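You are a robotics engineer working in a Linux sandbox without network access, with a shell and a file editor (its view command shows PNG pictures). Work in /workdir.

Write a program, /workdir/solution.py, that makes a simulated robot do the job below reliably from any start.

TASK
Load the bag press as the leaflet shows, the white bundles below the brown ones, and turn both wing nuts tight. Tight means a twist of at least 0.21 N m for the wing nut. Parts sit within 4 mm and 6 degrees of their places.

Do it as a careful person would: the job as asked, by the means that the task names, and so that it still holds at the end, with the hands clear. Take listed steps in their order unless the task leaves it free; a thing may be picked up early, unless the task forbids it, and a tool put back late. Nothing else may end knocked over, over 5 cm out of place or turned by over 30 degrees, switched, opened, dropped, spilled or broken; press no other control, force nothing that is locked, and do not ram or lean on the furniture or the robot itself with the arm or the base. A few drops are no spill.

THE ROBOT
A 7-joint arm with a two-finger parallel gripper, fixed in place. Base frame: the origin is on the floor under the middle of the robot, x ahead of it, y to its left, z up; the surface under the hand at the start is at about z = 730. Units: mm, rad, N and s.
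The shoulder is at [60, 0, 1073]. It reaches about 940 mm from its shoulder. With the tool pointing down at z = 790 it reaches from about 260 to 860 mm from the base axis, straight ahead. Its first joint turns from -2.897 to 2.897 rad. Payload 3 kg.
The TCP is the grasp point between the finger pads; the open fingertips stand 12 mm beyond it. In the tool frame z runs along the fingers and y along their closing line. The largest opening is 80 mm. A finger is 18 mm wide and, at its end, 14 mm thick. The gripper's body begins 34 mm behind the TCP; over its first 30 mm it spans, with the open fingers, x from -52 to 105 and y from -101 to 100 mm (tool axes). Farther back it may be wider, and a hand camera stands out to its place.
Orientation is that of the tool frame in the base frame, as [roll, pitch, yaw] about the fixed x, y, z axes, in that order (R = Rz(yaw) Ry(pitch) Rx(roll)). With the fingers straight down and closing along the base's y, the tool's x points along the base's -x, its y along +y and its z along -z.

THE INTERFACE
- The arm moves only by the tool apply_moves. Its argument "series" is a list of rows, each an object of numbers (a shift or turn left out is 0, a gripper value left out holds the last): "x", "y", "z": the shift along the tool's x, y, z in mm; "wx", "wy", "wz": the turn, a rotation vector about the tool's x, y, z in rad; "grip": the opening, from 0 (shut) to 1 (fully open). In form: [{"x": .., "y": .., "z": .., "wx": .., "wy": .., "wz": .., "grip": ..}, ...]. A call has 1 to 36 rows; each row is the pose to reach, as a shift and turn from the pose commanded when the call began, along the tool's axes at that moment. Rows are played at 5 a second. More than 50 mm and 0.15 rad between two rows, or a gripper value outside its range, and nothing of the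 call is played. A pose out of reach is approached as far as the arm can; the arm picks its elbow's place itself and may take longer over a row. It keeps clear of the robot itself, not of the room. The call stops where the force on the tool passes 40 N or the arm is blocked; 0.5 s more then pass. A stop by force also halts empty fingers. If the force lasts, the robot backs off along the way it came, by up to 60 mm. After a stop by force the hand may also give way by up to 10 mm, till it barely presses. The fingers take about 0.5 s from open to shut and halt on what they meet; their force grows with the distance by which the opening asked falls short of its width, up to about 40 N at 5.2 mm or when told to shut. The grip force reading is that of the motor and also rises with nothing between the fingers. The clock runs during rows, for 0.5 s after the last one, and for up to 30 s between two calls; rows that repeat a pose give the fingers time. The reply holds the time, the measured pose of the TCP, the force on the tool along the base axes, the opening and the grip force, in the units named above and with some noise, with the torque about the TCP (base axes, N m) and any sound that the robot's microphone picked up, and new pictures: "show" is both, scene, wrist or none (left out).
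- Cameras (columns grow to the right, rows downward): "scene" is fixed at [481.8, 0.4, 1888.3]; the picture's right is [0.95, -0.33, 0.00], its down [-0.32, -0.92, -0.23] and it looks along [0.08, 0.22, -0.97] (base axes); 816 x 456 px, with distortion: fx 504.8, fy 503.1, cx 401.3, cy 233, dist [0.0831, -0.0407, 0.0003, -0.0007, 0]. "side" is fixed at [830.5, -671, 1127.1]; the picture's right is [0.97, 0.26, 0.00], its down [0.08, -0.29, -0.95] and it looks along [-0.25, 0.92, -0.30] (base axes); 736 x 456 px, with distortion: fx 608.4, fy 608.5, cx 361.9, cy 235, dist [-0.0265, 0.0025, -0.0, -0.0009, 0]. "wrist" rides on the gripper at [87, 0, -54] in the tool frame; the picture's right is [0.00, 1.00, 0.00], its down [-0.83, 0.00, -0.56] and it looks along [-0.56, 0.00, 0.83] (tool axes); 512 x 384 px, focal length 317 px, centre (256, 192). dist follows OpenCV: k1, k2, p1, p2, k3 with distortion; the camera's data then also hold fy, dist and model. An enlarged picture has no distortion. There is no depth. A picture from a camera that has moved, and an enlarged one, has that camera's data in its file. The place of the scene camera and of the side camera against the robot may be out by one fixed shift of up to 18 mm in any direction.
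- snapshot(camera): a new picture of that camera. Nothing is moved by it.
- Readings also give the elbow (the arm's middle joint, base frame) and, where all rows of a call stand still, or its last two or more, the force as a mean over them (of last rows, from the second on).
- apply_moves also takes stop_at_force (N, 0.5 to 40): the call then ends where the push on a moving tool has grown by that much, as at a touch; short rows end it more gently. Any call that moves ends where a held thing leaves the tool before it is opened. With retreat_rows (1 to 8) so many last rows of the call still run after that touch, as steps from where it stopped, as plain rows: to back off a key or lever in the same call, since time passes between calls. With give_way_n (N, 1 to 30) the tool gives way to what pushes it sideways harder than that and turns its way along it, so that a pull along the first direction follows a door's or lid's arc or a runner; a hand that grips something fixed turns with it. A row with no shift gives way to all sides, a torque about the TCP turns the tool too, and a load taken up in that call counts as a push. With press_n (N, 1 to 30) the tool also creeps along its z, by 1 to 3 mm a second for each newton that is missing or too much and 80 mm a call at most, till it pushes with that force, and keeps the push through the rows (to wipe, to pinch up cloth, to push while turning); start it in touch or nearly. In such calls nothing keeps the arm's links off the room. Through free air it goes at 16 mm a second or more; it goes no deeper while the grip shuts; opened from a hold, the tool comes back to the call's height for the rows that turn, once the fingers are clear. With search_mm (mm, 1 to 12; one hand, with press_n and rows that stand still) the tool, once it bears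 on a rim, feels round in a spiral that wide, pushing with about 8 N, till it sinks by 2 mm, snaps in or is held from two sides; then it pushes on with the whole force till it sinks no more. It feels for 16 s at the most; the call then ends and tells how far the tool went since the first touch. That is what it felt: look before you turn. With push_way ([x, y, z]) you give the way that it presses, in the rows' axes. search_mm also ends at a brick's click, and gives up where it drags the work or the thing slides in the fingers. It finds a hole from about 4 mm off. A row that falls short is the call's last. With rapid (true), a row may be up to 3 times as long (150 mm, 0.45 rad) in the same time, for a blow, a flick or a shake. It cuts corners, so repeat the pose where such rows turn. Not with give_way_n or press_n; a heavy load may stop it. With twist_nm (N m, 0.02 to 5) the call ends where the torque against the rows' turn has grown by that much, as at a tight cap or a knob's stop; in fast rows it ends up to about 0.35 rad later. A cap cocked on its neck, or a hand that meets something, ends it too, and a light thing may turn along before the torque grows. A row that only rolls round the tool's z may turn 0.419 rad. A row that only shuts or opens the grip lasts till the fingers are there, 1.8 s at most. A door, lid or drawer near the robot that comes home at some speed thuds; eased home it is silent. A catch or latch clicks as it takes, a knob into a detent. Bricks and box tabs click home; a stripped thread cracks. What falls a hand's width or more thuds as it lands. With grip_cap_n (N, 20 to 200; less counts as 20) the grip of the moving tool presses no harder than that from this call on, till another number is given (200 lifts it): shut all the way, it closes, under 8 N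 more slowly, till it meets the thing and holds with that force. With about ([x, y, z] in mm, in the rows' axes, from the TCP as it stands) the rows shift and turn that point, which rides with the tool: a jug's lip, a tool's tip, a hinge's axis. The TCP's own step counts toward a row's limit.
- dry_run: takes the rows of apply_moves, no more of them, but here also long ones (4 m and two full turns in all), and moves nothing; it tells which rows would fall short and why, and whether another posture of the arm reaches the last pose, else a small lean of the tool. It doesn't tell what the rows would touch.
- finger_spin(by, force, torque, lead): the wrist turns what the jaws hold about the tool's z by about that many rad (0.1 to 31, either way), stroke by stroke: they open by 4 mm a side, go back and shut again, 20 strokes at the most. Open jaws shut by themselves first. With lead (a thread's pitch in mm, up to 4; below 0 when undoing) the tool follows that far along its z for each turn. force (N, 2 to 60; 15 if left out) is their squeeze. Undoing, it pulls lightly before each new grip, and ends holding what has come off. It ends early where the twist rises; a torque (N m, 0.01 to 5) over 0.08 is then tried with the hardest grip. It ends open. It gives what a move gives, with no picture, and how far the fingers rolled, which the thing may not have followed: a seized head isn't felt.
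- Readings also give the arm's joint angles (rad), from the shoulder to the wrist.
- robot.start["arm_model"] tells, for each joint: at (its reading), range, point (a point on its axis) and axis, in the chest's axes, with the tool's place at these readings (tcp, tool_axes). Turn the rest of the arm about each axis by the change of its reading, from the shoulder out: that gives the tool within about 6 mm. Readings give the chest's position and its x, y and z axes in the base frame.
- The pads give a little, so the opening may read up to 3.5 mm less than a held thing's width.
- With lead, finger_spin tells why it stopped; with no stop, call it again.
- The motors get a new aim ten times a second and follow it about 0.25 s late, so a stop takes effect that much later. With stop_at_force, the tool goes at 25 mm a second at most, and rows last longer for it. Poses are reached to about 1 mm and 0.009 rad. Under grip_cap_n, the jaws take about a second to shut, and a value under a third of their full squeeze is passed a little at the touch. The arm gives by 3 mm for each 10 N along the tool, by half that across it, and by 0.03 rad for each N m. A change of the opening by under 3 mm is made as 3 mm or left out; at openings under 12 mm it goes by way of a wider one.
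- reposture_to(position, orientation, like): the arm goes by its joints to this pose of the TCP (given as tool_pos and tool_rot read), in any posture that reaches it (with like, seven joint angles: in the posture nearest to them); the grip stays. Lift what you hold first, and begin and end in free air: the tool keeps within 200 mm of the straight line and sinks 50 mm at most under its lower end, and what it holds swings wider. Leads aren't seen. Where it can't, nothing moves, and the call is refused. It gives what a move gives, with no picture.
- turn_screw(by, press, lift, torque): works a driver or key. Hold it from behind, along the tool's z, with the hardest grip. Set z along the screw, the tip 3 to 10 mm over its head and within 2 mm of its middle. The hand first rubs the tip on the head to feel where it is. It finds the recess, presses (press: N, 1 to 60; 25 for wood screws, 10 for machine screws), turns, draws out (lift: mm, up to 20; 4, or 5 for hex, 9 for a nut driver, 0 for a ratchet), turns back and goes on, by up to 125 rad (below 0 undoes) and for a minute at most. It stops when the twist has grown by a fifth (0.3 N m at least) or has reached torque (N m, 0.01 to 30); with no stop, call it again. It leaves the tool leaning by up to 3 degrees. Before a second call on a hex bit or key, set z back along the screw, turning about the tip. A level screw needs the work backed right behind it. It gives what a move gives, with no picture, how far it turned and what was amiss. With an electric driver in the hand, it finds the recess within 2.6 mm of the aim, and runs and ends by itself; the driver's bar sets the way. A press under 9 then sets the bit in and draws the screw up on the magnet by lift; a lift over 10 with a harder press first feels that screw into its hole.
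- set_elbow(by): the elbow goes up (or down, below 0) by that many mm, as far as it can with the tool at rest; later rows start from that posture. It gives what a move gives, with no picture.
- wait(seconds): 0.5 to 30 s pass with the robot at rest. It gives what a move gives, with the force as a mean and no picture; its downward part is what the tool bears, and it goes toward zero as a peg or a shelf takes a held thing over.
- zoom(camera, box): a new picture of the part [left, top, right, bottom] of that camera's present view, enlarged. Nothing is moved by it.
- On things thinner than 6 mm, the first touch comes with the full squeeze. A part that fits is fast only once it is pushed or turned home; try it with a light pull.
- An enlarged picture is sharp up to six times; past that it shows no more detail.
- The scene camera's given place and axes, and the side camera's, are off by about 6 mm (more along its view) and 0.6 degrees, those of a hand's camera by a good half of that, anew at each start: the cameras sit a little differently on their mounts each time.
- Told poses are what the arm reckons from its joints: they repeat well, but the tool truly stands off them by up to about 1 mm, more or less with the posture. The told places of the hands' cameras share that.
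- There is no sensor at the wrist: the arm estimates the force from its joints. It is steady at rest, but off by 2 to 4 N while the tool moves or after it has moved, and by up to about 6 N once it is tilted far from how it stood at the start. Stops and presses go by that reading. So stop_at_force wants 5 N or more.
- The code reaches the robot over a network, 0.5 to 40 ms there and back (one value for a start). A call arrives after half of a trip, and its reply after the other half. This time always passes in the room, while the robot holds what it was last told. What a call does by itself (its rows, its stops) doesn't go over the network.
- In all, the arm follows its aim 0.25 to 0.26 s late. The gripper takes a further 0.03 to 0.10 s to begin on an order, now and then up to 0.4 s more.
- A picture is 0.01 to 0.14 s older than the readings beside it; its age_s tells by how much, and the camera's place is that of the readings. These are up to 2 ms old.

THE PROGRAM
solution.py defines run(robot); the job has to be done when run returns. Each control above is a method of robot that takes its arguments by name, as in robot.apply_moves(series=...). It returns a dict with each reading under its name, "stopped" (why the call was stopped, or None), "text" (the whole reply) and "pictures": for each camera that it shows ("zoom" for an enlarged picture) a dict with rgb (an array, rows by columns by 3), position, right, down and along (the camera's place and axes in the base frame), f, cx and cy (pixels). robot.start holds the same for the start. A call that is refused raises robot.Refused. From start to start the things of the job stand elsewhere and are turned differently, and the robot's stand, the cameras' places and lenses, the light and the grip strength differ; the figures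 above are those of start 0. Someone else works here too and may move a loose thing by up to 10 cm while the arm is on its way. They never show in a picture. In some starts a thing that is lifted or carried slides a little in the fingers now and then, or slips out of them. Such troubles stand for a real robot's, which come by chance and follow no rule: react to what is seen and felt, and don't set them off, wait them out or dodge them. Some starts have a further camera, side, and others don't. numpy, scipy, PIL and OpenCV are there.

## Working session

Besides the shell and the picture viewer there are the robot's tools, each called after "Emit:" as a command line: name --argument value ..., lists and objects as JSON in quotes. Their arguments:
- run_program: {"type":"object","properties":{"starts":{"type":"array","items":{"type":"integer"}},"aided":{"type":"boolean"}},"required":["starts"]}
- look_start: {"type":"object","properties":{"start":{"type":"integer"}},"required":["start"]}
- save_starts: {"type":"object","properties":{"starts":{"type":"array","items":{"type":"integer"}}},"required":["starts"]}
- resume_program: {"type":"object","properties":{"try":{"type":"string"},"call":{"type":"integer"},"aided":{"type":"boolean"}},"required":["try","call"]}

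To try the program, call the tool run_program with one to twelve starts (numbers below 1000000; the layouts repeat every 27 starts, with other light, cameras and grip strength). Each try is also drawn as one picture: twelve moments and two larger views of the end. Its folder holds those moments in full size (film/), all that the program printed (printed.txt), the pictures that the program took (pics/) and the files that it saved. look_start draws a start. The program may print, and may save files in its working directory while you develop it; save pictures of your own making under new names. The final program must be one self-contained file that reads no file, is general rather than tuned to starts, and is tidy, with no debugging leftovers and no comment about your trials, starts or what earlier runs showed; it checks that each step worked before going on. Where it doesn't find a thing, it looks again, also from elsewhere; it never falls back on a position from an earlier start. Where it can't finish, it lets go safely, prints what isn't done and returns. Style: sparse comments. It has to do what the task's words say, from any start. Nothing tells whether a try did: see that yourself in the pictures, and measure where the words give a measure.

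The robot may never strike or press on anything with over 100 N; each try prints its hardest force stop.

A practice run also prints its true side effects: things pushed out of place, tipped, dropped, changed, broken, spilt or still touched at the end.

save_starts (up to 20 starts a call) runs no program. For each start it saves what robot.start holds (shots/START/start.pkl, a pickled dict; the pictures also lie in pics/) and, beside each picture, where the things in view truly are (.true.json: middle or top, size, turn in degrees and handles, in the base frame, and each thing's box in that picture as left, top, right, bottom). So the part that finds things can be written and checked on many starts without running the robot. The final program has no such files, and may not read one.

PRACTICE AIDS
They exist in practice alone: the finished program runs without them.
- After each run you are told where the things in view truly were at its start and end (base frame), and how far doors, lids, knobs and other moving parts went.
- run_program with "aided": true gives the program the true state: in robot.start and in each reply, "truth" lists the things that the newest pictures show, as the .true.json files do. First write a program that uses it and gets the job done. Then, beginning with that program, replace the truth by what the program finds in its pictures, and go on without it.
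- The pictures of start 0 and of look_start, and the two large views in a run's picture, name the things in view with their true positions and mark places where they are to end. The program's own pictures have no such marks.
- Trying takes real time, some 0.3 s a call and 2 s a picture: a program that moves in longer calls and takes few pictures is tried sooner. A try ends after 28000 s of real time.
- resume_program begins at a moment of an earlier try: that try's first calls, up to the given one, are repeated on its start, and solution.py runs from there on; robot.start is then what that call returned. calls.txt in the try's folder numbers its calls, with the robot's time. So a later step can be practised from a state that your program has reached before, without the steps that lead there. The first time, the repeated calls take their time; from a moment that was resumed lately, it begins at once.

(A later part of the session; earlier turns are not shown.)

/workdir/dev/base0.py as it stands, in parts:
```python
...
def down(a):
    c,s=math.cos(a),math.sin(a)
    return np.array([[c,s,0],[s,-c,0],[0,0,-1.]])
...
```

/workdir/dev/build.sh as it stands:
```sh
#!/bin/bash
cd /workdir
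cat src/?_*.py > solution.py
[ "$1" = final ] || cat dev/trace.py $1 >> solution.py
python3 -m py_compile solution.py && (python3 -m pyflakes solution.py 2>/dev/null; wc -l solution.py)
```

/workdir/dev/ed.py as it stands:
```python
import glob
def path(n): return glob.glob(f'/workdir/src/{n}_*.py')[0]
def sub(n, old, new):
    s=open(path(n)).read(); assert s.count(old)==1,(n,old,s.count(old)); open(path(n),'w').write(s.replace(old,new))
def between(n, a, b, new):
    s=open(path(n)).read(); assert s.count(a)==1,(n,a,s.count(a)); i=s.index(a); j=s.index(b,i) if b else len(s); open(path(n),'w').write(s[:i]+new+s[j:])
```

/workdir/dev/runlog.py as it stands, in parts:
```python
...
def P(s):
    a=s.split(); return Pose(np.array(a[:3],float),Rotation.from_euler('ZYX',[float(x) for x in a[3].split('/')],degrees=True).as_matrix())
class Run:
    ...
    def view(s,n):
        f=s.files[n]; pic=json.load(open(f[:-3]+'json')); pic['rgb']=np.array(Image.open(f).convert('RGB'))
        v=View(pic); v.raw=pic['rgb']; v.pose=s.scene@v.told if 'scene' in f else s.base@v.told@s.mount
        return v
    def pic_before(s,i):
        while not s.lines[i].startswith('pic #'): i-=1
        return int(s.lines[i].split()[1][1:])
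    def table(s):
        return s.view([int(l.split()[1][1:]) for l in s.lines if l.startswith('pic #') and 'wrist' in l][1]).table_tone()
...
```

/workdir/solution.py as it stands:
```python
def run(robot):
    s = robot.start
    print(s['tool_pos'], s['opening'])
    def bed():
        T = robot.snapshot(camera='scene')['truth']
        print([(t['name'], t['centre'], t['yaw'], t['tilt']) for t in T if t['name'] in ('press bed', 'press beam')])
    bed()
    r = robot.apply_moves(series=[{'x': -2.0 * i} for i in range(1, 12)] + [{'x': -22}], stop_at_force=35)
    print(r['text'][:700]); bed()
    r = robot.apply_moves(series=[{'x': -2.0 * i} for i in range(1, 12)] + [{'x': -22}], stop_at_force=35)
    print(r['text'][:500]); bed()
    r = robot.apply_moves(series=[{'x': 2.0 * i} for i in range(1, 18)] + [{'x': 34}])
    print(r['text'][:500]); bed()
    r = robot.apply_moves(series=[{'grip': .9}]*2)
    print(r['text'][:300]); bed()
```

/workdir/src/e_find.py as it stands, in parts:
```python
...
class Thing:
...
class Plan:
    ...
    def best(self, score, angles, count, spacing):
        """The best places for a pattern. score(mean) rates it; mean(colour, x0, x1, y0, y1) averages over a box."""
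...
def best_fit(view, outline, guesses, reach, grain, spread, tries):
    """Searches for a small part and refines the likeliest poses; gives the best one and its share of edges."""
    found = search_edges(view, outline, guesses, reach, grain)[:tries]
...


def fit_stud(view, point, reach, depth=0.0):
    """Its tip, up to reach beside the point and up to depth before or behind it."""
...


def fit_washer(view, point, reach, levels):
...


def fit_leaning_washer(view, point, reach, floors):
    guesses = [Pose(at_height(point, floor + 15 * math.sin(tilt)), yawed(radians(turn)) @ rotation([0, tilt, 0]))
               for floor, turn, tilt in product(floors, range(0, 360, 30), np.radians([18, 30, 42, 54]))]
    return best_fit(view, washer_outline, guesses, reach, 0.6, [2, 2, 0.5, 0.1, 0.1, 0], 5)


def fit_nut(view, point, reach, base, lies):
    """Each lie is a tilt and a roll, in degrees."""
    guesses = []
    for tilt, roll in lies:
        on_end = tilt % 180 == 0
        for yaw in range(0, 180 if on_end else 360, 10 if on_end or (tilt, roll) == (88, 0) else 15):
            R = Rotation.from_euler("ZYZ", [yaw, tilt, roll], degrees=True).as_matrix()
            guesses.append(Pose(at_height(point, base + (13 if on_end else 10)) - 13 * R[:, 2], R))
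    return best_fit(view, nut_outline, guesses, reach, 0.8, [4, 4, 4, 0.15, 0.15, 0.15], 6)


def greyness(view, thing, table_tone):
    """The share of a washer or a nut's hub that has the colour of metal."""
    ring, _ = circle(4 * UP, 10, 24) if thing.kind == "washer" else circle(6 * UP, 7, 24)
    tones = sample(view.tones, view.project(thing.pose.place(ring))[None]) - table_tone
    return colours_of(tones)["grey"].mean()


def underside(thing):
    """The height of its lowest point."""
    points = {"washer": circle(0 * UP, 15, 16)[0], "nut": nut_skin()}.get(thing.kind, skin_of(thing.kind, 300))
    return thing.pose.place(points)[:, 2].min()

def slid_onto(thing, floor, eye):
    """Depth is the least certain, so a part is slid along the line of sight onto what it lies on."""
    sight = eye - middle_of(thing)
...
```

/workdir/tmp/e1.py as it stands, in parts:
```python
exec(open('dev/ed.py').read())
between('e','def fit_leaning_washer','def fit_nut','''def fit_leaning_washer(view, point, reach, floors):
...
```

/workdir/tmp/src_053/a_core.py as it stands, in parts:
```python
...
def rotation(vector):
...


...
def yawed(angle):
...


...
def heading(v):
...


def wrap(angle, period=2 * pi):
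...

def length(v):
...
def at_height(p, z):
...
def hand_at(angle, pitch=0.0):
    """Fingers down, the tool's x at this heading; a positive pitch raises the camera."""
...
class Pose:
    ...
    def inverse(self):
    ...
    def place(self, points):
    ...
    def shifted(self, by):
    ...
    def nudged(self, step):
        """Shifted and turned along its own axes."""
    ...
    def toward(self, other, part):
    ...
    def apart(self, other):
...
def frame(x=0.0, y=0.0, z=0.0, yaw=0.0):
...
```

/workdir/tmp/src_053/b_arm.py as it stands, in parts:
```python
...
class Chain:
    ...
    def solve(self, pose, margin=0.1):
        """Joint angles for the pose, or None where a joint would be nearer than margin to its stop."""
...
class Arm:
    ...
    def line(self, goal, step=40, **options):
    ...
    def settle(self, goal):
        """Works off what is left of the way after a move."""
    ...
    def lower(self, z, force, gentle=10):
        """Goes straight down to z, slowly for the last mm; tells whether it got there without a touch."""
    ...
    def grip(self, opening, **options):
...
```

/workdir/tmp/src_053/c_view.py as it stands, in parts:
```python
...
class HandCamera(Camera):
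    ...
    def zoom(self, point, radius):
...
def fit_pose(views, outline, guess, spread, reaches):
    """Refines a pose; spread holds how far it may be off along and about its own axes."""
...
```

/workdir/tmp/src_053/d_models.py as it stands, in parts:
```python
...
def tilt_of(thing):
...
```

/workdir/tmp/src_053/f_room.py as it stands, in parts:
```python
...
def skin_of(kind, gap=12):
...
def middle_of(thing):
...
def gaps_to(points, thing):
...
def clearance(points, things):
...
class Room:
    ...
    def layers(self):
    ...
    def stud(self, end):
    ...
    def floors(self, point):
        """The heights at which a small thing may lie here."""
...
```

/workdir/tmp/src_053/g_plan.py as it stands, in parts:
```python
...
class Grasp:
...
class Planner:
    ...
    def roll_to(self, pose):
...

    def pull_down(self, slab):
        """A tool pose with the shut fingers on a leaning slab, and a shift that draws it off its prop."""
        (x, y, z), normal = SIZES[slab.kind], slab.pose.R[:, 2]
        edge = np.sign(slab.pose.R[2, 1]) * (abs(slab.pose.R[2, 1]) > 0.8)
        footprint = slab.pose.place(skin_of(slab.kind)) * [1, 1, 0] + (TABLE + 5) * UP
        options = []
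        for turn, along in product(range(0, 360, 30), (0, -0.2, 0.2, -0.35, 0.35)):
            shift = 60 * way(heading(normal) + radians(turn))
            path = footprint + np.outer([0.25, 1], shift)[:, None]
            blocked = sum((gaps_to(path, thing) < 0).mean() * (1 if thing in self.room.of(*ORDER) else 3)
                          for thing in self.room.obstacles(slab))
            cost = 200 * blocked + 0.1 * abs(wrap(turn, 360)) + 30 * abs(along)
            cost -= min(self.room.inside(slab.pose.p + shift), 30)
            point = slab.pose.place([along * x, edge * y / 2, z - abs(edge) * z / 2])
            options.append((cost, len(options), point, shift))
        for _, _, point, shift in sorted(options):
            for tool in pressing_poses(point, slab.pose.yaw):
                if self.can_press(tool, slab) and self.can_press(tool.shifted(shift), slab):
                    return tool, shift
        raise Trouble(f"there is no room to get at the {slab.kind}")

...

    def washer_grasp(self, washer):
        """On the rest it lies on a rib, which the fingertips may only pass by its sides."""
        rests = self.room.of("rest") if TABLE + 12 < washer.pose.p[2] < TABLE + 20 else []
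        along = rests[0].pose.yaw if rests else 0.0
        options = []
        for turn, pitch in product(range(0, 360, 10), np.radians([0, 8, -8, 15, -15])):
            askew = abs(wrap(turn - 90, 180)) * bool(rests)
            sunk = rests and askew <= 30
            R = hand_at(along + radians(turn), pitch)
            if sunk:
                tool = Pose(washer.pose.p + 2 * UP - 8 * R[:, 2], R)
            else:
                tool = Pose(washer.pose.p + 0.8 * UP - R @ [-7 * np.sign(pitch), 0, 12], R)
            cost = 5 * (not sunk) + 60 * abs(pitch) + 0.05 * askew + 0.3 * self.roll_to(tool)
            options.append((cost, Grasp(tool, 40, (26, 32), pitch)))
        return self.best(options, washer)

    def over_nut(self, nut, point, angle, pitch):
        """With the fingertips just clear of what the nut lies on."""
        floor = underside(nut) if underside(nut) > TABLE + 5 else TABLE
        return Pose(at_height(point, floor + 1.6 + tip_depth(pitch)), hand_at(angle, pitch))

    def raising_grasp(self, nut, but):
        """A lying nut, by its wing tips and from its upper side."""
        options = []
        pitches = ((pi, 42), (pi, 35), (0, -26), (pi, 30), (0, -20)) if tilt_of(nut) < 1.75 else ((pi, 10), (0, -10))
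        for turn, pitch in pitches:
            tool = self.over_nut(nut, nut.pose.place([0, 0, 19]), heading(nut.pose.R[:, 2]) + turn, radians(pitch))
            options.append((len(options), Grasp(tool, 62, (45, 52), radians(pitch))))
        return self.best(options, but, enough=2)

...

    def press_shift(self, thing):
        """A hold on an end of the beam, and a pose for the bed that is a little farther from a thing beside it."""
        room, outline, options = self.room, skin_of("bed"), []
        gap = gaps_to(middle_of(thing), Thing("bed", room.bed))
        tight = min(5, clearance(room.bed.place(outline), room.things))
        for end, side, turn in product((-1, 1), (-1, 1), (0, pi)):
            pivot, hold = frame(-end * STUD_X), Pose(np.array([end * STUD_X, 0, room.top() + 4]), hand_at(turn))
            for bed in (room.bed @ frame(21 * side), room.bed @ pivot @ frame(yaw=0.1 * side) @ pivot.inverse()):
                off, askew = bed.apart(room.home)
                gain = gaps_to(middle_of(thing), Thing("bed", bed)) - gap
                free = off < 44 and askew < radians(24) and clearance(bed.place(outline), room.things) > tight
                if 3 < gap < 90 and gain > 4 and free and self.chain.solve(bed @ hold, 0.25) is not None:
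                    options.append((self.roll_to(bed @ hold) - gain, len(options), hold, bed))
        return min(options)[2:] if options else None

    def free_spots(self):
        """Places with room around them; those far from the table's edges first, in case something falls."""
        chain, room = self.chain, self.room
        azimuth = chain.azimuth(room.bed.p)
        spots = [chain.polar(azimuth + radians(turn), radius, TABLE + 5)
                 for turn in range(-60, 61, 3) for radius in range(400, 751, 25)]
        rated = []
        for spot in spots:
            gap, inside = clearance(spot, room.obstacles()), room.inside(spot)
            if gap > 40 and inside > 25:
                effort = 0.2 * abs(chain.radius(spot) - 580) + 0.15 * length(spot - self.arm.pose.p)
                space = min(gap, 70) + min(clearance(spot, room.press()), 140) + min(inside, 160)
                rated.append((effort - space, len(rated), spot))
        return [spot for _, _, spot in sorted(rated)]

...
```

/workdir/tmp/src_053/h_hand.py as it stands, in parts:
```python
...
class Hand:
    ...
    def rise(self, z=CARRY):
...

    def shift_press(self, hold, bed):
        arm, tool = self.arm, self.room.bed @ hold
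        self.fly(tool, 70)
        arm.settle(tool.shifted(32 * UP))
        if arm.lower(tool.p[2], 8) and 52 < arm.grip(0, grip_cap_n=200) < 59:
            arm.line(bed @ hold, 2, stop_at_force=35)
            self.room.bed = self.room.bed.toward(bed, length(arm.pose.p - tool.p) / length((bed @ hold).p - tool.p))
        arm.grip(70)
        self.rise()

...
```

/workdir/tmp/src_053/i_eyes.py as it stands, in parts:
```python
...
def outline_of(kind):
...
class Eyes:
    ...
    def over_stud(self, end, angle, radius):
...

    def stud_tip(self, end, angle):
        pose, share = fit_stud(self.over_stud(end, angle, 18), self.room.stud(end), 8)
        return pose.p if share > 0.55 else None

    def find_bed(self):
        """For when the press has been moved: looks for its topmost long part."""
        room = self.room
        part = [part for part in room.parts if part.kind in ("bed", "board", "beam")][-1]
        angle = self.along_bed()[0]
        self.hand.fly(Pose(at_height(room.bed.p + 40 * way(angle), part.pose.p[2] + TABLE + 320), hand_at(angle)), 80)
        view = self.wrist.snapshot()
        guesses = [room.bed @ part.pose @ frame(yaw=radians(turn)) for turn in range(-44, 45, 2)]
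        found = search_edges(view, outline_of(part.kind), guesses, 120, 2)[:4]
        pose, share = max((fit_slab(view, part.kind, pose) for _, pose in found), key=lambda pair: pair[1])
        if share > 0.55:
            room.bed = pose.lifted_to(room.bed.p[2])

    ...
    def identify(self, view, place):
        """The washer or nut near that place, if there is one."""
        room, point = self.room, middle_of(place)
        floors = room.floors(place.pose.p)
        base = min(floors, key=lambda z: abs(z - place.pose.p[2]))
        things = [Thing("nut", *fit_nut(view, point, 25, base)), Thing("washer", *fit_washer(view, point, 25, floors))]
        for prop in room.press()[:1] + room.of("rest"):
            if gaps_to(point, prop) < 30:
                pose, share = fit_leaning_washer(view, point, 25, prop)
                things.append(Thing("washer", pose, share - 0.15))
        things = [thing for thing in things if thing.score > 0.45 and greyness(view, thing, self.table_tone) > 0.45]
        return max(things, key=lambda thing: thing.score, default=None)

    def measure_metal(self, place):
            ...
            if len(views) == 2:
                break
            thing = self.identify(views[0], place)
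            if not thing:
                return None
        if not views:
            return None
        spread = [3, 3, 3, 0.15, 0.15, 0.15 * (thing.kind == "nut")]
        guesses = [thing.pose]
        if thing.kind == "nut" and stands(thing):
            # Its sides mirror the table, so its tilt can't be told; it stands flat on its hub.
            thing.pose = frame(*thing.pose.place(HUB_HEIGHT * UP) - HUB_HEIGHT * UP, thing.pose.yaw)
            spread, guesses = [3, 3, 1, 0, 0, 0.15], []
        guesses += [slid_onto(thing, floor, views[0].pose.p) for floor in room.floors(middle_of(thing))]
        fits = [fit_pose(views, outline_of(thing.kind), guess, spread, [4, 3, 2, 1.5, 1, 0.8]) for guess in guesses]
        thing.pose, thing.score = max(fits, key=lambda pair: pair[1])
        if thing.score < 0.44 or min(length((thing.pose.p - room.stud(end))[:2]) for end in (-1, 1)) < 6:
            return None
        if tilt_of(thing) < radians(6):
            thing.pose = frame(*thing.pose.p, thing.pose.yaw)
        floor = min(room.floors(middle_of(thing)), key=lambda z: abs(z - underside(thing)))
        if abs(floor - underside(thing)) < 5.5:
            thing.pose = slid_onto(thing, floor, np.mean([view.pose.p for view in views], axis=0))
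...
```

View /workdir/tmp/m1.png

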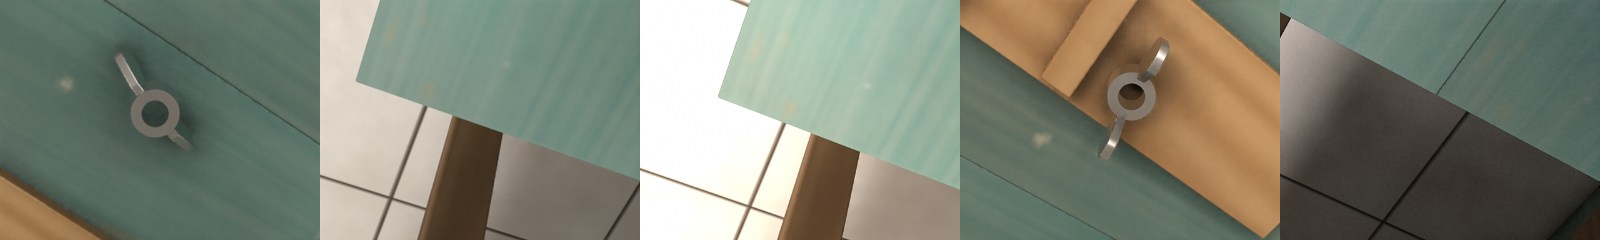

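```bash
cd /workdir; cat > tmp/e2.py <<'EOF'
exec(open('dev/ed.py').read())
between('e','def fit_leaning_washer','def greyness','''def fit_leaning_washer(view, point, reach, floors):
    """Only one that shows its face counts, since any straight edge looks like a washer seen edge on."""
    sight = (view.pose.p - point) / length(view.pose.p - point)
    guesses = [Pose(at_height(point, floor + 15 * math.sin(tilt)), yawed(radians(turn)) @ rotation([0, tilt, 0]))
               for floor, turn, tilt in product(floors, range(0, 360, 30), np.radians([18, 30, 42, 54]))]
    guesses = [guess for guess in guesses if guess.R[:, 2] @ sight > 0.55]
    pose, share = best_fit(view, washer_outline, guesses, reach, 0.6, [2, 2, 0.5, 0.1, 0.1, 0], 5)
    return pose, share * (pose.R[:, 2] @ sight > 0.45)


def fit_nut(view, point, reach, base):
    """Tries the nut lying, rolled onto a wing, leaning on both wings, standing and upside down."""
    guesses = []
    for tilt, roll, step in ((88, 0, 10), (88, 22, 15), (88, -22, 15), (117, 0, 15), (0, 0, 10), (180, 0, 10)):
        for yaw in range(0, 360 if tilt % 180 else 180, step):
            R = Rotation.from_euler("ZYZ", [yaw, tilt, roll], degrees=True).as_matrix()
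            guesses.append(Pose(at_height(point, base + (10 if tilt % 180 else 13)) - 13 * R[:, 2], R))
    return best_fit(view, nut_outline, guesses, reach, 0.8, [4, 4, 4, 0.15, 0.15, 0.15], 6)


def on_end(nut):
    """The nut flat on its hub and flat on its wings, with the same top face. One view can't tell these apart."""
    face = nut.pose.place(HUB_HEIGHT * UP * (nut.pose.R[2, 2] > 0))
    level = frame(*face, heading(nut.pose.R[:, 1]) - pi / 2)
    return [Thing("nut", level.shifted(-HUB_HEIGHT * UP)), Thing("nut", level.nudged([0, 0, 0, 0, pi, 0]))]


''')
between('i','        things = [Thing("nut", *fit_nut(view, point, 25, base))','        things = [thing for thing in things if thing.score > 0.45','''        leaning, share = fit_leaning_washer(view, point, 25, floors)
        things = [Thing("nut", *fit_nut(view, point, 25, base)), Thing("washer", *fit_washer(view, point, 25, floors)),
                  Thing("washer", leaning, share - 0.15)]
''')
between('i','        guesses = [thing.pose]\n','        fits = [fit_pose(views, outline_of(thing.kind), guess','''        guesses, lies = [thing.pose], [thing]
        if thing.kind == "nut" and abs(thing.pose.R[2, 2]) > 0.9:
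            # Its sides mirror the table, so a small tilt can't be told.
            spread, guesses, lies = [3, 3, 1, 0, 0, 0.15], [], on_end(thing)
        guesses += [slid_onto(lie, floor, views[0].pose.p) for lie, floor in product(lies, room.floors(middle_of(thing)))]
''')
between('i','    def stud_tip','    def find_bed','''    def stud_tip(self, end, angle):
        """A washer makes the tip hard to tell, but is then a guide itself."""
        tip, seat = self.room.stud(end), self.room.seat(end)
        pose, share = fit_stud(self.over_stud(end, angle, 18), tip, 8)
        if share > 0.55:
            return pose.p
        if self.room.layers() == len(ORDER):
            pose, share = fit_washer(self.wrist.zoom(seat, 42), seat, 15, [seat[2]])
            if share > 0.5:
                return at_height(pose.p, tip[2])
        return None

''')
between('g','    def washer_grasp','    def over_nut','''    def washer_grasp(self, washer):
        """On the rest it lies on a rib, which the fingertips may only pass by its sides."""
        normal = washer.pose.R[:, 2]
        rests = self.room.of("rest") if TABLE + 12 < washer.pose.p[2] < TABLE + 20 and normal[2] > 0.98 else []
        along = rests[0].pose.yaw - washer.pose.yaw if rests else 0.0
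        options = []
        for turn, pitch in product(range(0, 360, 10), np.radians([0, 8, -8, 15, -15])):
            askew = abs(wrap(turn - 90, 180)) * bool(rests)
            sunk = rests and askew <= 30
            R = washer.pose.R @ hand_at(along + radians(turn), pitch)
            if sunk:
                tool = Pose(washer.pose.p + 2 * UP - 8 * R[:, 2], R)
            else:
                tool = Pose(washer.pose.p + 0.8 * normal - R @ [-7 * np.sign(pitch), 0, 12], R)
            cost = 5 * (not sunk) + 60 * abs(pitch) + 60 * abs(R[2, 1]) + 0.05 * askew + 0.3 * self.roll_to(tool)
            options.append((cost, Grasp(tool, 40, (26, 32), pitch)))
        return self.best(options, washer)

''')
sub('g','''        for turn, pitch in pitches:
            tool = self.over_nut(nut, nut.pose.place([0, 0, 19]), heading(nut.pose.R[:, 2]) + turn, radians(pitch))
''','''        wings = heading(nut.pose.R[:, 1]) + math.copysign(pi / 2, nut.pose.R[2, 0])
        for turn, pitch in pitches:
            tool = self.over_nut(nut, nut.pose.place([0, 0, 19]), wings + turn, radians(pitch))
''')
between('g','    def press_shift','    def free_spots','''    def press_shift(self, thing):
        """A way to get the press a little farther from a thing beside it: a hold, an opening and a pose for the bed.

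        Open jaws swing one end of the beam aside. They would slide along it, so lengthwise the shut ones push.
        """
        room, outline, options = self.room, skin_of("bed"), []
        gap = gaps_to(middle_of(thing), Thing("bed", room.bed))
        tight = min(5, clearance(room.bed.place(outline), room.things))
        for end, swing, turn in product((-1, 1), (0, -0.1, 0.1), (0, pi)):
            pivot, x = frame(-end * STUD_X), STUD_X if swing else SIZES["beam"][0] / 2 + 14
            hold = Pose(np.array([end * x, 0, room.top() + 4]), hand_at(turn))
            bed = room.bed @ (pivot @ frame(yaw=swing) @ pivot.inverse() if swing else frame(-18 * end))
            off, askew = bed.apart(room.home)
            gain = gaps_to(middle_of(thing), Thing("bed", bed)) - gap
            free = off < 42 and askew < radians(24) and clearance(bed.place(outline), room.things) > tight
            if 3 < gap < 90 and gain > 4 and free and self.chain.solve(bed @ hold, 0.25) is not None:
                options.append((self.roll_to(bed @ hold) - gain, len(options), hold, 70 * bool(swing), bed))
        return min(options)[2:] if options else None

''')
between('h','    def shift_press','    def pull_down','''    def shift_press(self, hold, opening, bed):
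        """A push goes farther than the press is to go, as there is a gap to close and the arm gives."""
        arm, tool = self.arm, self.room.bed @ hold
        self.fly(tool, opening)
        arm.settle(tool.shifted(32 * UP))
        if arm.lower(tool.p[2], 8) and (not opening or 52 < arm.grip(0, grip_cap_n=200) < 59):
            arm.line(tool.toward(bed @ hold, 1 if opening else 1.85), 2, stop_at_force=35)
            self.room.bed = bed
        if opening:
            arm.grip(opening)
        else:
            arm.line(tool)
        self.rise()

''')
EOF
python3 tmp/e2.py; sed -n 1,60p dev/data.py | head -20; python3 dev/lint.py; cat > tmp/t33.py <<'EOF'
exec(open('dev/runlog.py').read())
import sys,time
from multiprocessing import Pool
def run(name):
    r=Run(name); out=[]; table=r.table()
    for i,l in enumerate(r.lines):
        if l.startswith('= identify'):
            m=re.findall(r'(\w+)<([^>]*)>([\d.]+)',l); place=Thing(m[0][0],P(m[0][1])); pt=middle_of(place)
            v=r.view(r.pic_before(i))
            a=Thing('washer',*fit_leaning_washer(v,pt,25,[730,738])); b=Thing('nut',*fit_nut(v,pt,25,730))
            old=(m[1][0],float(m[1][2]),round(math.degrees(tilt_of(Thing('nut',P(m[1][1])))))) if len(m)>1 else ('none',0,0)
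            out.append((name,r.pic_before(i),old,round(a.score,2),round(math.degrees(tilt_of(a))),round(greyness(v,a,table),2),round(b.score,2),round(math.degrees(tilt_of(b))),round(greyness(v,b,table),2)))
    return out
names=[d.split('/')[1] for p in sys.argv[1:] for d in sorted(glob.glob('runs/'+p+'*'))]
cv2.setNumThreads(1)
with Pool() as p: R=sum(p.map(run,names),[])
seen={}
for x in R:
    w=bool(x[3]-0.15>max(x[2][1],.45) and x[5]>.45)
    n=bool((x[2][0]=='nut' and (x[6]<x[2][1]-.04 or (abs(x[7]-x[2][2])>20 and not(x[2][2]<25 and x[7]>155)))) or (x[2][0]!='nut' and x[6]>max(.45,x[2][1]) and x[8]>.45))
    k=(x[0],w,n,x[2][0])
    if w or n:
        seen[k]=seen.get(k,0)+1
        if seen[k]<2: print('W'*w+'N'*n,x[0],x[1],*x[2],'|',*map(float,x[3:6]),'|',*map(float,x[6:]))
EOF
python3 tmp/t33.py 053 051 050
```

```text
import pickle,glob,json,os,sys
import numpy as np
os.chdir('/workdir')
def src(*names):
    return ''.join(open(glob.glob(f'/workdir/src/{n}_*.py')[0]).read() for n in names)
def logs():
    out={}
    for f in sorted(glob.glob('runs/02[01]_start*/log.pkl')):
        out[int(f.split('start')[1].split('/')[0])]=pickle.load(open(f,'rb'))
    return out
def shot(k):
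    s=pickle.load(open(f'shots/{k}/start.pkl','rb')); T={}
    for c in ('scene','side','wrist'):
        f=f'shots/{k}/pics/000_{c}.true.json'
        if os.path.exists(f):
            for t in json.load(open(f))['things']: T[(t['name'],tuple(t['centre']))]=t
    return s,list(T.values())
long/trail 1863 122         guesses += [slid_onto(lie, floor, views[0].pose.p) for lie, floor in product(lies, room.floors(middle_of(thing)))]
unused {'_', '__matmul__', 'run'}
undefined set()
blank runs []
N 053_start1082 1012 none 0 0 | 0.23 17.0 0.04 | 0.46 85.0 0.58
N 053_start1082 1042 nut 0.48 82 | 0.17 29.0 1.0 | 0.34 89.0 1.0
N 053_start1084 1314 nut 0.5 6 | 0.31 43.0 0.33 | 0.5 85.0 0.58
N 053_start1084 1353 none 0 0 | 0.28 57.0 0.5 | 0.48 81.0 1.0
W 053_start1088 456 washer 0.61 31 | 0.78 32.0 1.0 | 0.4 85.0 0.46
N 053_start1088 580 none 0 0 | 0.22 18.0 0.54 | 0.46 90.0 1.0
N 053_start1088 626 nut 0.79 90 | 0.26 32.0 0.75 | 0.74 86.0 1.0
W 053_start1090 363 washer 0.73 34 | 0.89 33.0 1.0 | 0.49 110.0 0.0
N 053_start1090 658 none 0 0 | 0.15 19.0 1.0 | 0.46 84.0 1.0
W 053_start1095 411 none 0 0 | 0.95 20.0 1.0 | 0.5 89.0 0.0
N 053_start1095 843 none 0 0 | 0.25 18.0 0.58 | 0.48 82.0 1.0
N 053_start1099 772 none 0 0 | 0.23 17.0 0.71 | 0.63 178.0 1.0
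N 053_start1099 858 nut 0.49 83 | 0.22 19.0 0.71 | 0.39 79.0 1.0
N 051_start1084 557 nut 0.48 84 | 0.31 59.0 0.0 | 0.43 84.0 1.0
N 051_start1084 664 none 0 0 | 0.29 18.0 0.08 | 0.64 173.0 1.0
N 050_start1094 430 nut 0.71 89 | 0.25 30.0 0.75 | 0.66 90.0 1.0
```

```bash
cd /workdir; python3 - <<'EOF'
exec(open('dev/ed.py').read())
sub('i','''        guesses += [slid_onto(lie, floor, views[0].pose.p) for lie, floor in product(lies, room.floors(middle_of(thing)))]
''','''        guesses += [slid_onto(lie, floor, views[0].pose.p) for lie in lies for floor in room.floors(middle_of(lie))]
''')
EOF
python3 dev/lint.py; cat runs/053_start1095/printed.txt | cut -c1-300; dev/lg 053_start1095 '= lower|> drag|pull_down|> move_slab|!!' 150 | grep -v -e '-> True' | awk 'NR<22'
```

```text
unused {'_', '__matmul__', 'run'}
undefined set()
blank runs []
Stopped at washer 2: no washer is to be found within reach. Not done: washer 2, wing nut 1, wing nut 2.
calls 868 troubles: hold_over the board slipped out | put_washer dropped on purpose | put_washer no washer is to be found within reach | put_washer no washer is to be found within reach | put_washer no washer is to be found within reach | put_washer no washer is to be found within reach
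!! hold_over the board slipped out
> drag brown bundle<215.3 427.4 730.0 45.7>0.74 <216.9 424.8 760.7 h-59.3/25.0> [[-8.6, 8.4, 0.0] [-17.2, 16.8, 0.0] [-25.7, 25.2, 0.0] [-34.3, 33.5, 
= lower 753.81 6 29 -> False <216.5 425.0 760.7 h-59.1/24.9> F [-0.1, 0.6, 2.7] T 0.10 op 0.00 14: the force on the tool chan
> drag brown bundle<213.9 426.7 730.0 45.7>0.74 <215.5 424.1 760.7 h-59.3/25.0> [[-8.6, 8.4, 0.0] [-17.2, 16.8, 0.0] [-25.7, 25.2, 0.0] [-34.3, 33.6, 
= lower 753.65 6 29 -> False <215.3 424.6 760.7 h-59.4/24.9> F [-1.3, 1.0, 1.9] T 0.23 op 0.00 14: the force on the tool chan
!! put_washer dropped on purpose
!! put_washer no washer is to be found within reach
!! put_washer no washer is to be found within reach
!! put_washer no washer is to be found within reach
!! put_washer no washer is to be found within reach
```

```bash
cd /workdir; dev/lg 053_start1095 '' 260 | awk '/^> drag brown/{n++} n>=1' | grep -v -e slabs_in -e settle | head -24; for r in 050 051; do for d in runs/${r}_start*; do echo -n "$(grep -c '> drag' $d/log.txt)/$(grep '> drag' $d/log.txt | grep -vc '/-\?0.0> \[') "; done; echo; done
```

```text
> drag brown bundle<215.3 427.4 730.0 45.7>0.74 <216.9 424.8 760.7 h-59.3/25.0> [[-8.6, 8.4, 0.0] [-17.2, 16.8, 0.0] [-25.7, 25.2, 0.0] [-34.3, 33.5, 0.0]] #271
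= lower 753.81 6 29 -> False <216.5 425.0 760.7 h-59.1/24.9> F [-0.1, 0.6, 2.7] T 0.10 op 0.00 14: the force on the tool chan
> measure_slab brown bundle<213.6 428.6 730.0 45.7>0.74 #277
< measure_slab brown bundle<213.9 426.7 730.0 45.7>0.74
= drag brown bundle<213.9 426.7 730.0 45.7>0.74 False -> [<215.5 424.1 760.7 h-59.3/25.0> [[-8.6, 8.4, 0.0] [-17.2, 16.8, 0.0] [-25.7, 25.2, 0.0] [-34.3, 33.6, 0.0]]]
> drag brown bundle<213.9 426.7 730.0 45.7>0.74 <215.5 424.1 760.7 h-59.3/25.0> [[-8.6, 8.4, 0.0] [-17.2, 16.8, 0.0] [-25.7, 25.2, 0.0] [-34.3, 33.6, 0.0]] #279
= lower 753.65 6 29 -> False <215.3 424.6 760.7 h-59.4/24.9> F [-1.3, 1.0, 1.9] T 0.23 op 0.00 14: the force on the tool chan
> measure_slab brown bundle<181.8 460.6 730.0 45.7>0.74 #286
< measure_slab brown bundle<180.6 459.8 730.0 45.5>0.73
> pick brown bundle<180.6 459.8 730.0 45.5>0.73 G<194.6 474.1 743.5 h-134.5/0.0>68 #288
> check brown bundle<180.6 459.8 730.0 45.5>0.73 #294
fit <-0.0 -0.1 -0.2 0.5> 0.74
> take brown bundle<180.6 459.8 730.0 45.5>0.73 G<194.6 474.1 743.5 h-134.5/0.0>68 #295
= lower 743.50 8 -> True <194.7 474.2 743.4 h-134.3/0.3> F [-1.9, 0.4, -0.5] T 0.11 op 67.50 
= grip 0 -> 47.90 <194.7 474.1 743.4 h-134.3/0.3> F [-2.2, 0.3, -0.8] T 0.16 op 47.90 
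> hold_over [<308.6 384.6 822.1 44.3> <308.6 384.6 822.1 -135.7>] 4 #297
< hold_over <322.9 398.7 835.5 h-135.5/0.3>
= lower 833.49 8 -> True <322.7 398.9 834.3 h-135.7/0.3> F [-1.6, 0.2, 2.3] T 0.06 op 47.90 
= grip 68 -> 67.80 <322.6 398.8 834.5 h-135.6/0.3> F [-1.4, 0.3, 0.2] T 0.04 op 67.80 
> slab_laid #306
. fit_stud 0.88
= stud_tip -1 3.91 -> [231.1, 309.2, 872.1]
. fit_stud 0.93
= stud_tip 1 3.91 -> [386.0, 460.0, 872.1]
2/0 1/0 0/0 1/0 3/2 3/1 0/0 4/0 1/1 2/0 2/0 1/0 
6/0 1/0 0/0 1/0 5/0 0/0 1/0 4/0 1/1 3/0 1/0 2/0 
```

```bash
cd /workdir; dev/build.sh dev/dropm.py
```

```text
2523 solution.py
```

Emit:
run_program --starts '[1082,1084,1087,1088,1090,1095,1099]' --aided true

```text
start 1082: the program ran to its end; ended at 1375 s after 900 calls; force stops 0; side effects: none; picture: runs/055_start1082/film.png
truly, at the start (base frame, mm): press bed middle [459.0, 467.0, 801.0], turned -43.0 degrees; white bag bundle middle [134.0, 604.0, 738.0], turned 39.0 degrees; press board middle [597.0, 320.0, 735.0], turned 39.0 degrees; white bag bundle middle [333.0, 388.0, 738.0], turned -41.0 degrees; press board middle [637.0, 232.0, 735.0], turned 43.0 degrees; brown bag bundle middle [243.0, 579.0, 738.0], turned 54.0 degrees; press board middle [780.0, 109.0, 735.0], turned -107.0 degrees; brown bag bundle middle [26.0, 708.0, 738.0], turned -172.0 degrees; press beam middle [515.0, 577.0, 741.0], turned -51.0 degrees; washer middle [306.0, 725.0, 748.0], turned -43.0 degrees; washer middle [346.0, 688.0, 748.0], turned -43.0 degrees; wing nut middle [154.0, 756.0, 739.0], turned 161.0 degrees; wing nut middle [413.0, 768.0, 739.0], turned -152.0 degrees
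truly, at the end (base frame, mm): press bed middle [459.0, 467.0, 801.0], turned -43.0 degrees; white bag bundle middle [459.0, 469.0, 778.0], turned -43.0 degrees; press board middle [458.0, 468.0, 817.0], turned 137.0 degrees; white bag bundle middle [460.0, 467.0, 752.0], turned -43.0 degrees; press board middle [458.0, 468.0, 791.0], turned 137.0 degrees; brown bag bundle middle [459.0, 468.0, 804.0], turned -43.0 degrees; press board middle [460.0, 469.0, 765.0], turned -43.0 degrees; brown bag bundle middle [460.0, 467.0, 830.0], turned 137.0 degrees; press beam middle [459.0, 468.0, 849.0], turned -43.0 degrees; washer middle [93.0, 652.0, 744.0], turned -23.0 degrees; washer middle [539.0, 394.0, 862.0], turned -73.0 degrees; wing nut middle [154.0, 756.0, 739.0], turned 161.0 degrees; wing nut middle [413.0, 768.0, 739.0], turned -152.0 degrees
Stopped at washer 2: no washer is to be found within reach. Not done: washer 2, wing nut 1, wing nut 2.
calls 899 troubles: check the brown bundle isn't where it was | put_washer dropped on purpose | put_washer dropped on purpose | put_washer no washer is to be found within reach | put_washer no washer is to be found within reach | put_washer no washer is to be found within reach

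start 1084: the program ran to its end; ended at 1329 s after 915 calls; force stops 0; side effects: none; picture: runs/055_start1084/film.png
truly, at the start (base frame, mm): press bed middle [371.0, 371.0, 801.0], turned -45.0 degrees; white bag bundle middle [96.0, 529.0, 738.0], turned 51.0 degrees; press board middle [464.0, 191.0, 735.0], turned 45.0 degrees; white bag bundle middle [326.0, 237.0, 738.0], turned -79.0 degrees; press board middle [595.0, 179.0, 735.0], turned 40.0 degrees; brown bag bundle middle [184.0, 453.0, 738.0], turned 48.0 degrees; press board middle [638.0, 69.0, 735.0], turned -135.0 degrees; brown bag bundle middle [-49.0, 607.0, 738.0], turned -24.0 degrees; press beam middle [446.0, 575.0, 741.0], turned 128.0 degrees; washer middle [209.0, 631.0, 748.0], turned -49.0 degrees; washer middle [245.0, 589.0, 748.0], turned -49.0 degrees; wing nut middle [294.0, 745.0, 739.0], turned -12.0 degrees; wing nut middle [374.0, 507.0, 739.0], turned 158.0 degrees; washer rest middle [196.0, 646.0, 738.0], turned -49.0 degrees
truly, at the end (base frame, mm): press bed middle [399.0, 344.0, 801.0], turned -45.0 degrees; white bag bundle middle [398.0, 344.0, 778.0], turned -45.0 degrees; press board middle [398.0, 345.0, 765.0], turned -45.0 degrees; white bag bundle middle [398.0, 345.0, 752.0], turned -45.0 degrees; press board middle [399.0, 346.0, 791.0], turned 135.0 degrees; brown bag bundle middle [399.0, 346.0, 804.0], turned -45.0 degrees; press board middle [398.0, 345.0, 816.0], turned -45.0 degrees; brown bag bundle middle [397.0, 346.0, 829.0], turned -45.0 degrees; press beam middle [400.0, 344.0, 848.0], turned 135.0 degrees; washer middle [282.0, 486.0, 732.0], turned -64.0 degrees; washer middle [474.0, 268.0, 861.0], turned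 -94.0 degrees; wing nut middle [294.0, 745.0, 739.0], turned -12.0 degrees; wing nut middle [374.0, 507.0, 739.0], turned 158.0 degrees
Stopped at washer 2: no washer is to be found within reach. Not done: washer 2, wing nut 1, wing nut 2.
calls 914 troubles: put_washer dropped on purpose | put_washer no washer is to be found within reach | put_washer no washer is to be found within reach | put_washer no washer is to be found within reach | put_washer no washer is to be found within reach

start 1087: the program ran to its end; ended at 1521 s after 1021 calls; force stops 0; side effects: none; picture: runs/055_start1087/film.png
truly, at the start (base frame, mm): press bed middle [543.0, -52.0, 801.0], turned -83.0 degrees; white bag bundle middle [459.0, 240.0, 738.0], turned 1.0 degrees; press board middle [511.0, -251.0, 735.0], turned 2.0 degrees; white bag bundle middle [403.0, -46.0, 738.0], turned 96.0 degrees; press board middle [486.0, -334.0, 735.0], turned 1.0 degrees; brown bag bundle middle [486.0, 163.0, 738.0], turned -3.0 degrees; press board middle [602.0, -463.0, 735.0], turned 174.0 degrees; brown bag bundle middle [428.0, 320.0, 738.0], turned 4.0 degrees; press beam middle [665.0, -13.0, 741.0], turned 87.0 degrees; washer middle [637.0, 238.0, 748.0], turned -95.0 degrees; washer middle [632.0, 183.0, 748.0], turned -95.0 degrees; wing nut middle [548.0, 391.0, 739.0], turned -92.0 degrees; wing nut middle [389.0, 408.0, 739.0], turned 41.0 degrees
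truly, at the end (base frame, mm): press bed middle [543.0, -52.0, 801.0], turned -83.0 degrees; white bag bundle middle [543.0, -52.0, 778.0], turned -83.0 degrees; press board middle [543.0, -52.0, 816.0], turned 97.0 degrees; white bag bundle middle [543.0, -53.0, 752.0], turned 97.0 degrees; press board middle [543.0, -52.0, 765.0], turned 98.0 degrees; brown bag bundle middle [543.0, -51.0, 829.0], turned -83.0 degrees; press board middle [544.0, -53.0, 791.0], turned -83.0 degrees; brown bag bundle middle [544.0, -52.0, 803.0], turned -82.0 degrees; press beam middle [544.0, -53.0, 848.0], turned 97.0 degrees; washer middle [556.0, -160.0, 861.0], turned -140.0 degrees; washer middle [529.0, 54.0, 861.0], turned -116.0 degrees; wing nut middle [557.0, -159.0, 877.0], turned 56.0 degrees; wing nut middle [529.0, 55.0, 877.0], turned -108.0 degrees
calls 1020 troubles: put_washer dropped on purpose | put_washer dropped on purpose | start_nut dropped on purpose | check the nut isn't where it was | start_nut dropped on purpose | start_nut dropped on purpose | start_nut dropped on purpose

start 1088: the program ran to its end; ended at 1539 s after 1058 calls; force stops 0; side effects: none; picture: runs/055_start1088/film.png
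truly, at the start (base frame, mm): press bed middle [402.0, 346.0, 801.0], turned -53.0 degrees; white bag bundle middle [137.0, 477.0, 738.0], turned 57.0 degrees; press board middle [529.0, 165.0, 735.0], turned 41.0 degrees; white bag bundle middle [292.0, 284.0, 738.0], turned -36.0 degrees; press board middle [686.0, 162.0, 735.0], turned 45.0 degrees; brown bag bundle middle [215.0, 428.0, 738.0], turned 46.0 degrees; press board middle [682.0, 33.0, 735.0], turned 53.0 degrees; brown bag bundle middle [62.0, 680.0, 738.0], turned -86.0 degrees; press beam middle [527.0, 454.0, 741.0], turned -34.0 degrees; washer middle [272.0, 583.0, 748.0], turned -45.0 degrees; washer middle [311.0, 545.0, 748.0], turned -45.0 degrees; wing nut middle [382.0, 543.0, 739.0], turned 132.0 degrees; wing nut middle [342.0, 729.0, 739.0], turned -107.0 degrees; washer rest middle [258.0, 598.0, 738.0], turned -45.0 degrees
truly, at the end (base frame, mm): press bed middle [402.0, 346.0, 801.0], turned -53.0 degrees; white bag bundle middle [402.0, 346.0, 778.0], turned -53.0 degrees; press board middle [403.0, 346.0, 765.0], turned 127.0 degrees; white bag bundle middle [403.0, 345.0, 752.0], turned -52.0 degrees; press board middle [402.0, 346.0, 817.0], turned 127.0 degrees; brown bag bundle middle [402.0, 346.0, 804.0], turned -52.0 degrees; press board middle [402.0, 346.0, 791.0], turned 127.0 degrees; brown bag bundle middle [402.0, 346.0, 830.0], turned 127.0 degrees; press beam middle [403.0, 346.0, 849.0], turned -53.0 degrees; washer middle [338.0, 432.0, 862.0], turned -62.0 degrees; washer middle [468.0, 260.0, 862.0], turned -75.0 degrees; wing nut middle [312.0, 467.0, 750.0], turned 48.0 degrees; wing nut middle [468.0, 260.0, 877.0], turned 109.0 degrees
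Stopped at wing nut 2: no nut is to be found within reach. Not done: wing nut 2.
calls 1057 troubles: put_washer dropped on purpose | put_washer dropped on purpose | start_nut dropped on purpose | stand_nut no nut is to be found within reach | stand_nut no nut is to be found within reach | stand_nut no nut is to be found within reach | stand_nut no nut is to be found within reach

start 1090: the program ran to its end; ended at 1462 s after 959 calls; force stops 0; side effects: none; picture: runs/055_start1090/film.png
truly, at the start (base frame, mm): press bed middle [488.0, 410.0, 801.0], turned -49.0 degrees; white bag bundle middle [269.0, 600.0, 738.0], turned 44.0 degrees; press board middle [659.0, 289.0, 735.0], turned 42.0 degrees; white bag bundle middle [375.0, 355.0, 738.0], turned 136.0 degrees; press board middle [675.0, 194.0, 735.0], turned 45.0 degrees; brown bag bundle middle [257.0, 478.0, 738.0], turned 47.0 degrees; press board middle [769.0, 23.0, 735.0], turned -77.0 degrees; brown bag bundle middle [98.0, 640.0, 738.0], turned -95.0 degrees; press beam middle [567.0, 496.0, 741.0], turned -47.0 degrees; washer middle [401.0, 690.0, 748.0], turned -51.0 degrees; washer middle [435.0, 647.0, 748.0], turned -51.0 degrees; wing nut middle [232.0, 701.0, 739.0], turned 175.0 degrees; wing nut middle [581.0, 600.0, 739.0], turned 67.0 degrees
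truly, at the end (base frame, mm): press bed middle [514.0, 379.0, 801.0], turned -49.0 degrees; white bag bundle middle [515.0, 379.0, 778.0], turned -49.0 degrees; press board middle [514.0, 380.0, 765.0], turned 131.0 degrees; white bag bundle middle [514.0, 380.0, 752.0], turned 132.0 degrees; press board middle [514.0, 380.0, 817.0], turned 131.0 degrees; brown bag bundle middle [515.0, 380.0, 804.0], turned -48.0 degrees; press board middle [514.0, 380.0, 791.0], turned -49.0 degrees; brown bag bundle middle [514.0, 381.0, 830.0], turned 131.0 degrees; press beam middle [515.0, 378.0, 849.0], turned -49.0 degrees; washer middle [444.0, 460.0, 862.0], turned -62.0 degrees; washer middle [585.0, 299.0, 862.0], turned -81.0 degrees; wing nut middle [586.0, 298.0, 877.0], turned -76.0 degrees; wing nut middle [443.0, 461.0, 877.0], turned 127.0 degrees
calls 958 troubles: check the board isn't where it was | put_washer dropped on purpose | put_washer dropped on purpose | start_nut dropped on purpose | start_nut dropped on purpose | start_nut dropped on purpose | start_nut dropped on purpose

start 1095: the program ran to its end; ended at 1568 s after 999 calls; force stops 4, the hardest at 40 N; side effects: none; picture: runs/055_start1095/film.png
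truly, at the start (base frame, mm): press bed middle [309.0, 385.0, 801.0], turned -136.0 degrees; white bag bundle middle [149.0, 473.0, 738.0], turned 41.0 degrees; press board middle [600.0, 257.0, 735.0], turned 57.0 degrees; white bag bundle middle [378.0, 177.0, 738.0], turned -71.0 degrees; press board middle [653.0, 114.0, 735.0], turned 28.0 degrees; brown bag bundle middle [215.0, 428.0, 738.0], turned 46.0 degrees; press board middle [732.0, 19.0, 735.0], turned 40.0 degrees; brown bag bundle middle [48.0, 570.0, 738.0], turned -23.0 degrees; press beam middle [363.0, 662.0, 741.0], turned 132.0 degrees; washer middle [258.0, 587.0, 748.0], turned -43.0 degrees; washer middle [298.0, 550.0, 748.0], turned -43.0 degrees; wing nut middle [154.0, 637.0, 739.0], turned -86.0 degrees; wing nut middle [97.0, 714.0, 739.0], turned -74.0 degrees
truly, at the end (base frame, mm): press bed middle [322.0, 374.0, 801.0], turned -144.0 degrees; white bag bundle middle [322.0, 374.0, 778.0], turned 36.0 degrees; press board middle [321.0, 374.0, 765.0], turned 36.0 degrees; white bag bundle middle [323.0, 374.0, 752.0], turned -144.0 degrees; press board middle [321.0, 373.0, 791.0], turned 36.0 degrees; brown bag bundle middle [322.0, 374.0, 830.0], turned 36.0 degrees; press board middle [321.0, 374.0, 817.0], turned 36.0 degrees; brown bag bundle middle [323.0, 374.0, 804.0], turned -143.0 degrees; press beam middle [321.0, 373.0, 849.0], turned 35.0 degrees; washer middle [234.0, 310.0, 862.0], turned -68.0 degrees; washer middle [409.0, 437.0, 862.0], turned -41.0 degrees; wing nut middle [409.0, 437.0, 877.0], turned -54.0 degrees; wing nut middle [234.0, 310.0, 877.0], turned 137.0 degrees
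calls 998 troubles: hold_over the beam slipped out | put_washer dropped on purpose | put_washer dropped on purpose | start_nut dropped on purpose | start_nut dropped on purpose | start_nut dropped on purpose | start_nut dropped on purpose

start 1099: the program ran to its end; ended at 1862 s after 1240 calls; force stops 0; side effects: none; picture: runs/055_start1099/film.png
truly, at the start (base frame, mm): press bed middle [426.0, 294.0, 801.0], turned -30.0 degrees; white bag bundle middle [167.0, 477.0, 738.0], turned 40.0 degrees; press board middle [602.0, 190.0, 735.0], turned 51.0 degrees; white bag bundle middle [311.0, 209.0, 738.0], turned -54.0 degrees; press board middle [683.0, 117.0, 735.0], turned 42.0 degrees; brown bag bundle middle [224.0, 391.0, 738.0], turned 62.0 degrees; press board middle [700.0, -17.0, 735.0], turned -145.0 degrees; brown bag bundle middle [107.0, 610.0, 738.0], turned -40.0 degrees; press beam middle [520.0, 423.0, 741.0], turned 119.0 degrees; washer middle [299.0, 562.0, 748.0], turned -50.0 degrees; washer middle [334.0, 520.0, 748.0], turned -50.0 degrees; wing nut middle [48.0, 506.0, 739.0], turned 148.0 degrees; wing nut middle [406.0, 603.0, 739.0], turned 77.0 degrees; washer rest middle [286.0, 578.0, 738.0], turned -50.0 degrees; leaflet middle [611.0, 634.0, 863.0], turned -42.0 degrees
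truly, at the end (base frame, mm): press bed middle [425.0, 294.0, 801.0], turned -30.0 degrees; white bag bundle middle [426.0, 295.0, 778.0], turned -30.0 degrees; press board middle [425.0, 295.0, 817.0], turned 150.0 degrees; white bag bundle middle [425.0, 294.0, 752.0], turned -30.0 degrees; press board middle [426.0, 295.0, 765.0], turned 150.0 degrees; brown bag bundle middle [427.0, 295.0, 829.0], turned -30.0 degrees; press board middle [425.0, 296.0, 791.0], turned -30.0 degrees; brown bag bundle middle [425.0, 294.0, 804.0], turned -30.0 degrees; press beam middle [426.0, 295.0, 848.0], turned 150.0 degrees; washer middle [332.0, 348.0, 861.0], turned -76.0 degrees; washer middle [518.0, 240.0, 861.0], turned -80.0 degrees; wing nut middle [332.0, 348.0, 877.0], turned 127.0 degrees; wing nut middle [519.0, 240.0, 877.0], turned -77.0 degrees
calls 1239 troubles: put_washer dropped on purpose | put_washer dropped on purpose | stand_nut the nut won't stand | start_nut dropped on purpose | take the hand met something over the nut | take the hand met something over the nut | take the hand met something over the nut | take the hand met something over the nut | set_down something is in the way where the nut was to go | take the grip missed the nut | start_nut dropped on purpose | start_nut dropped on purpose | start_nut dropped on purpose
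```

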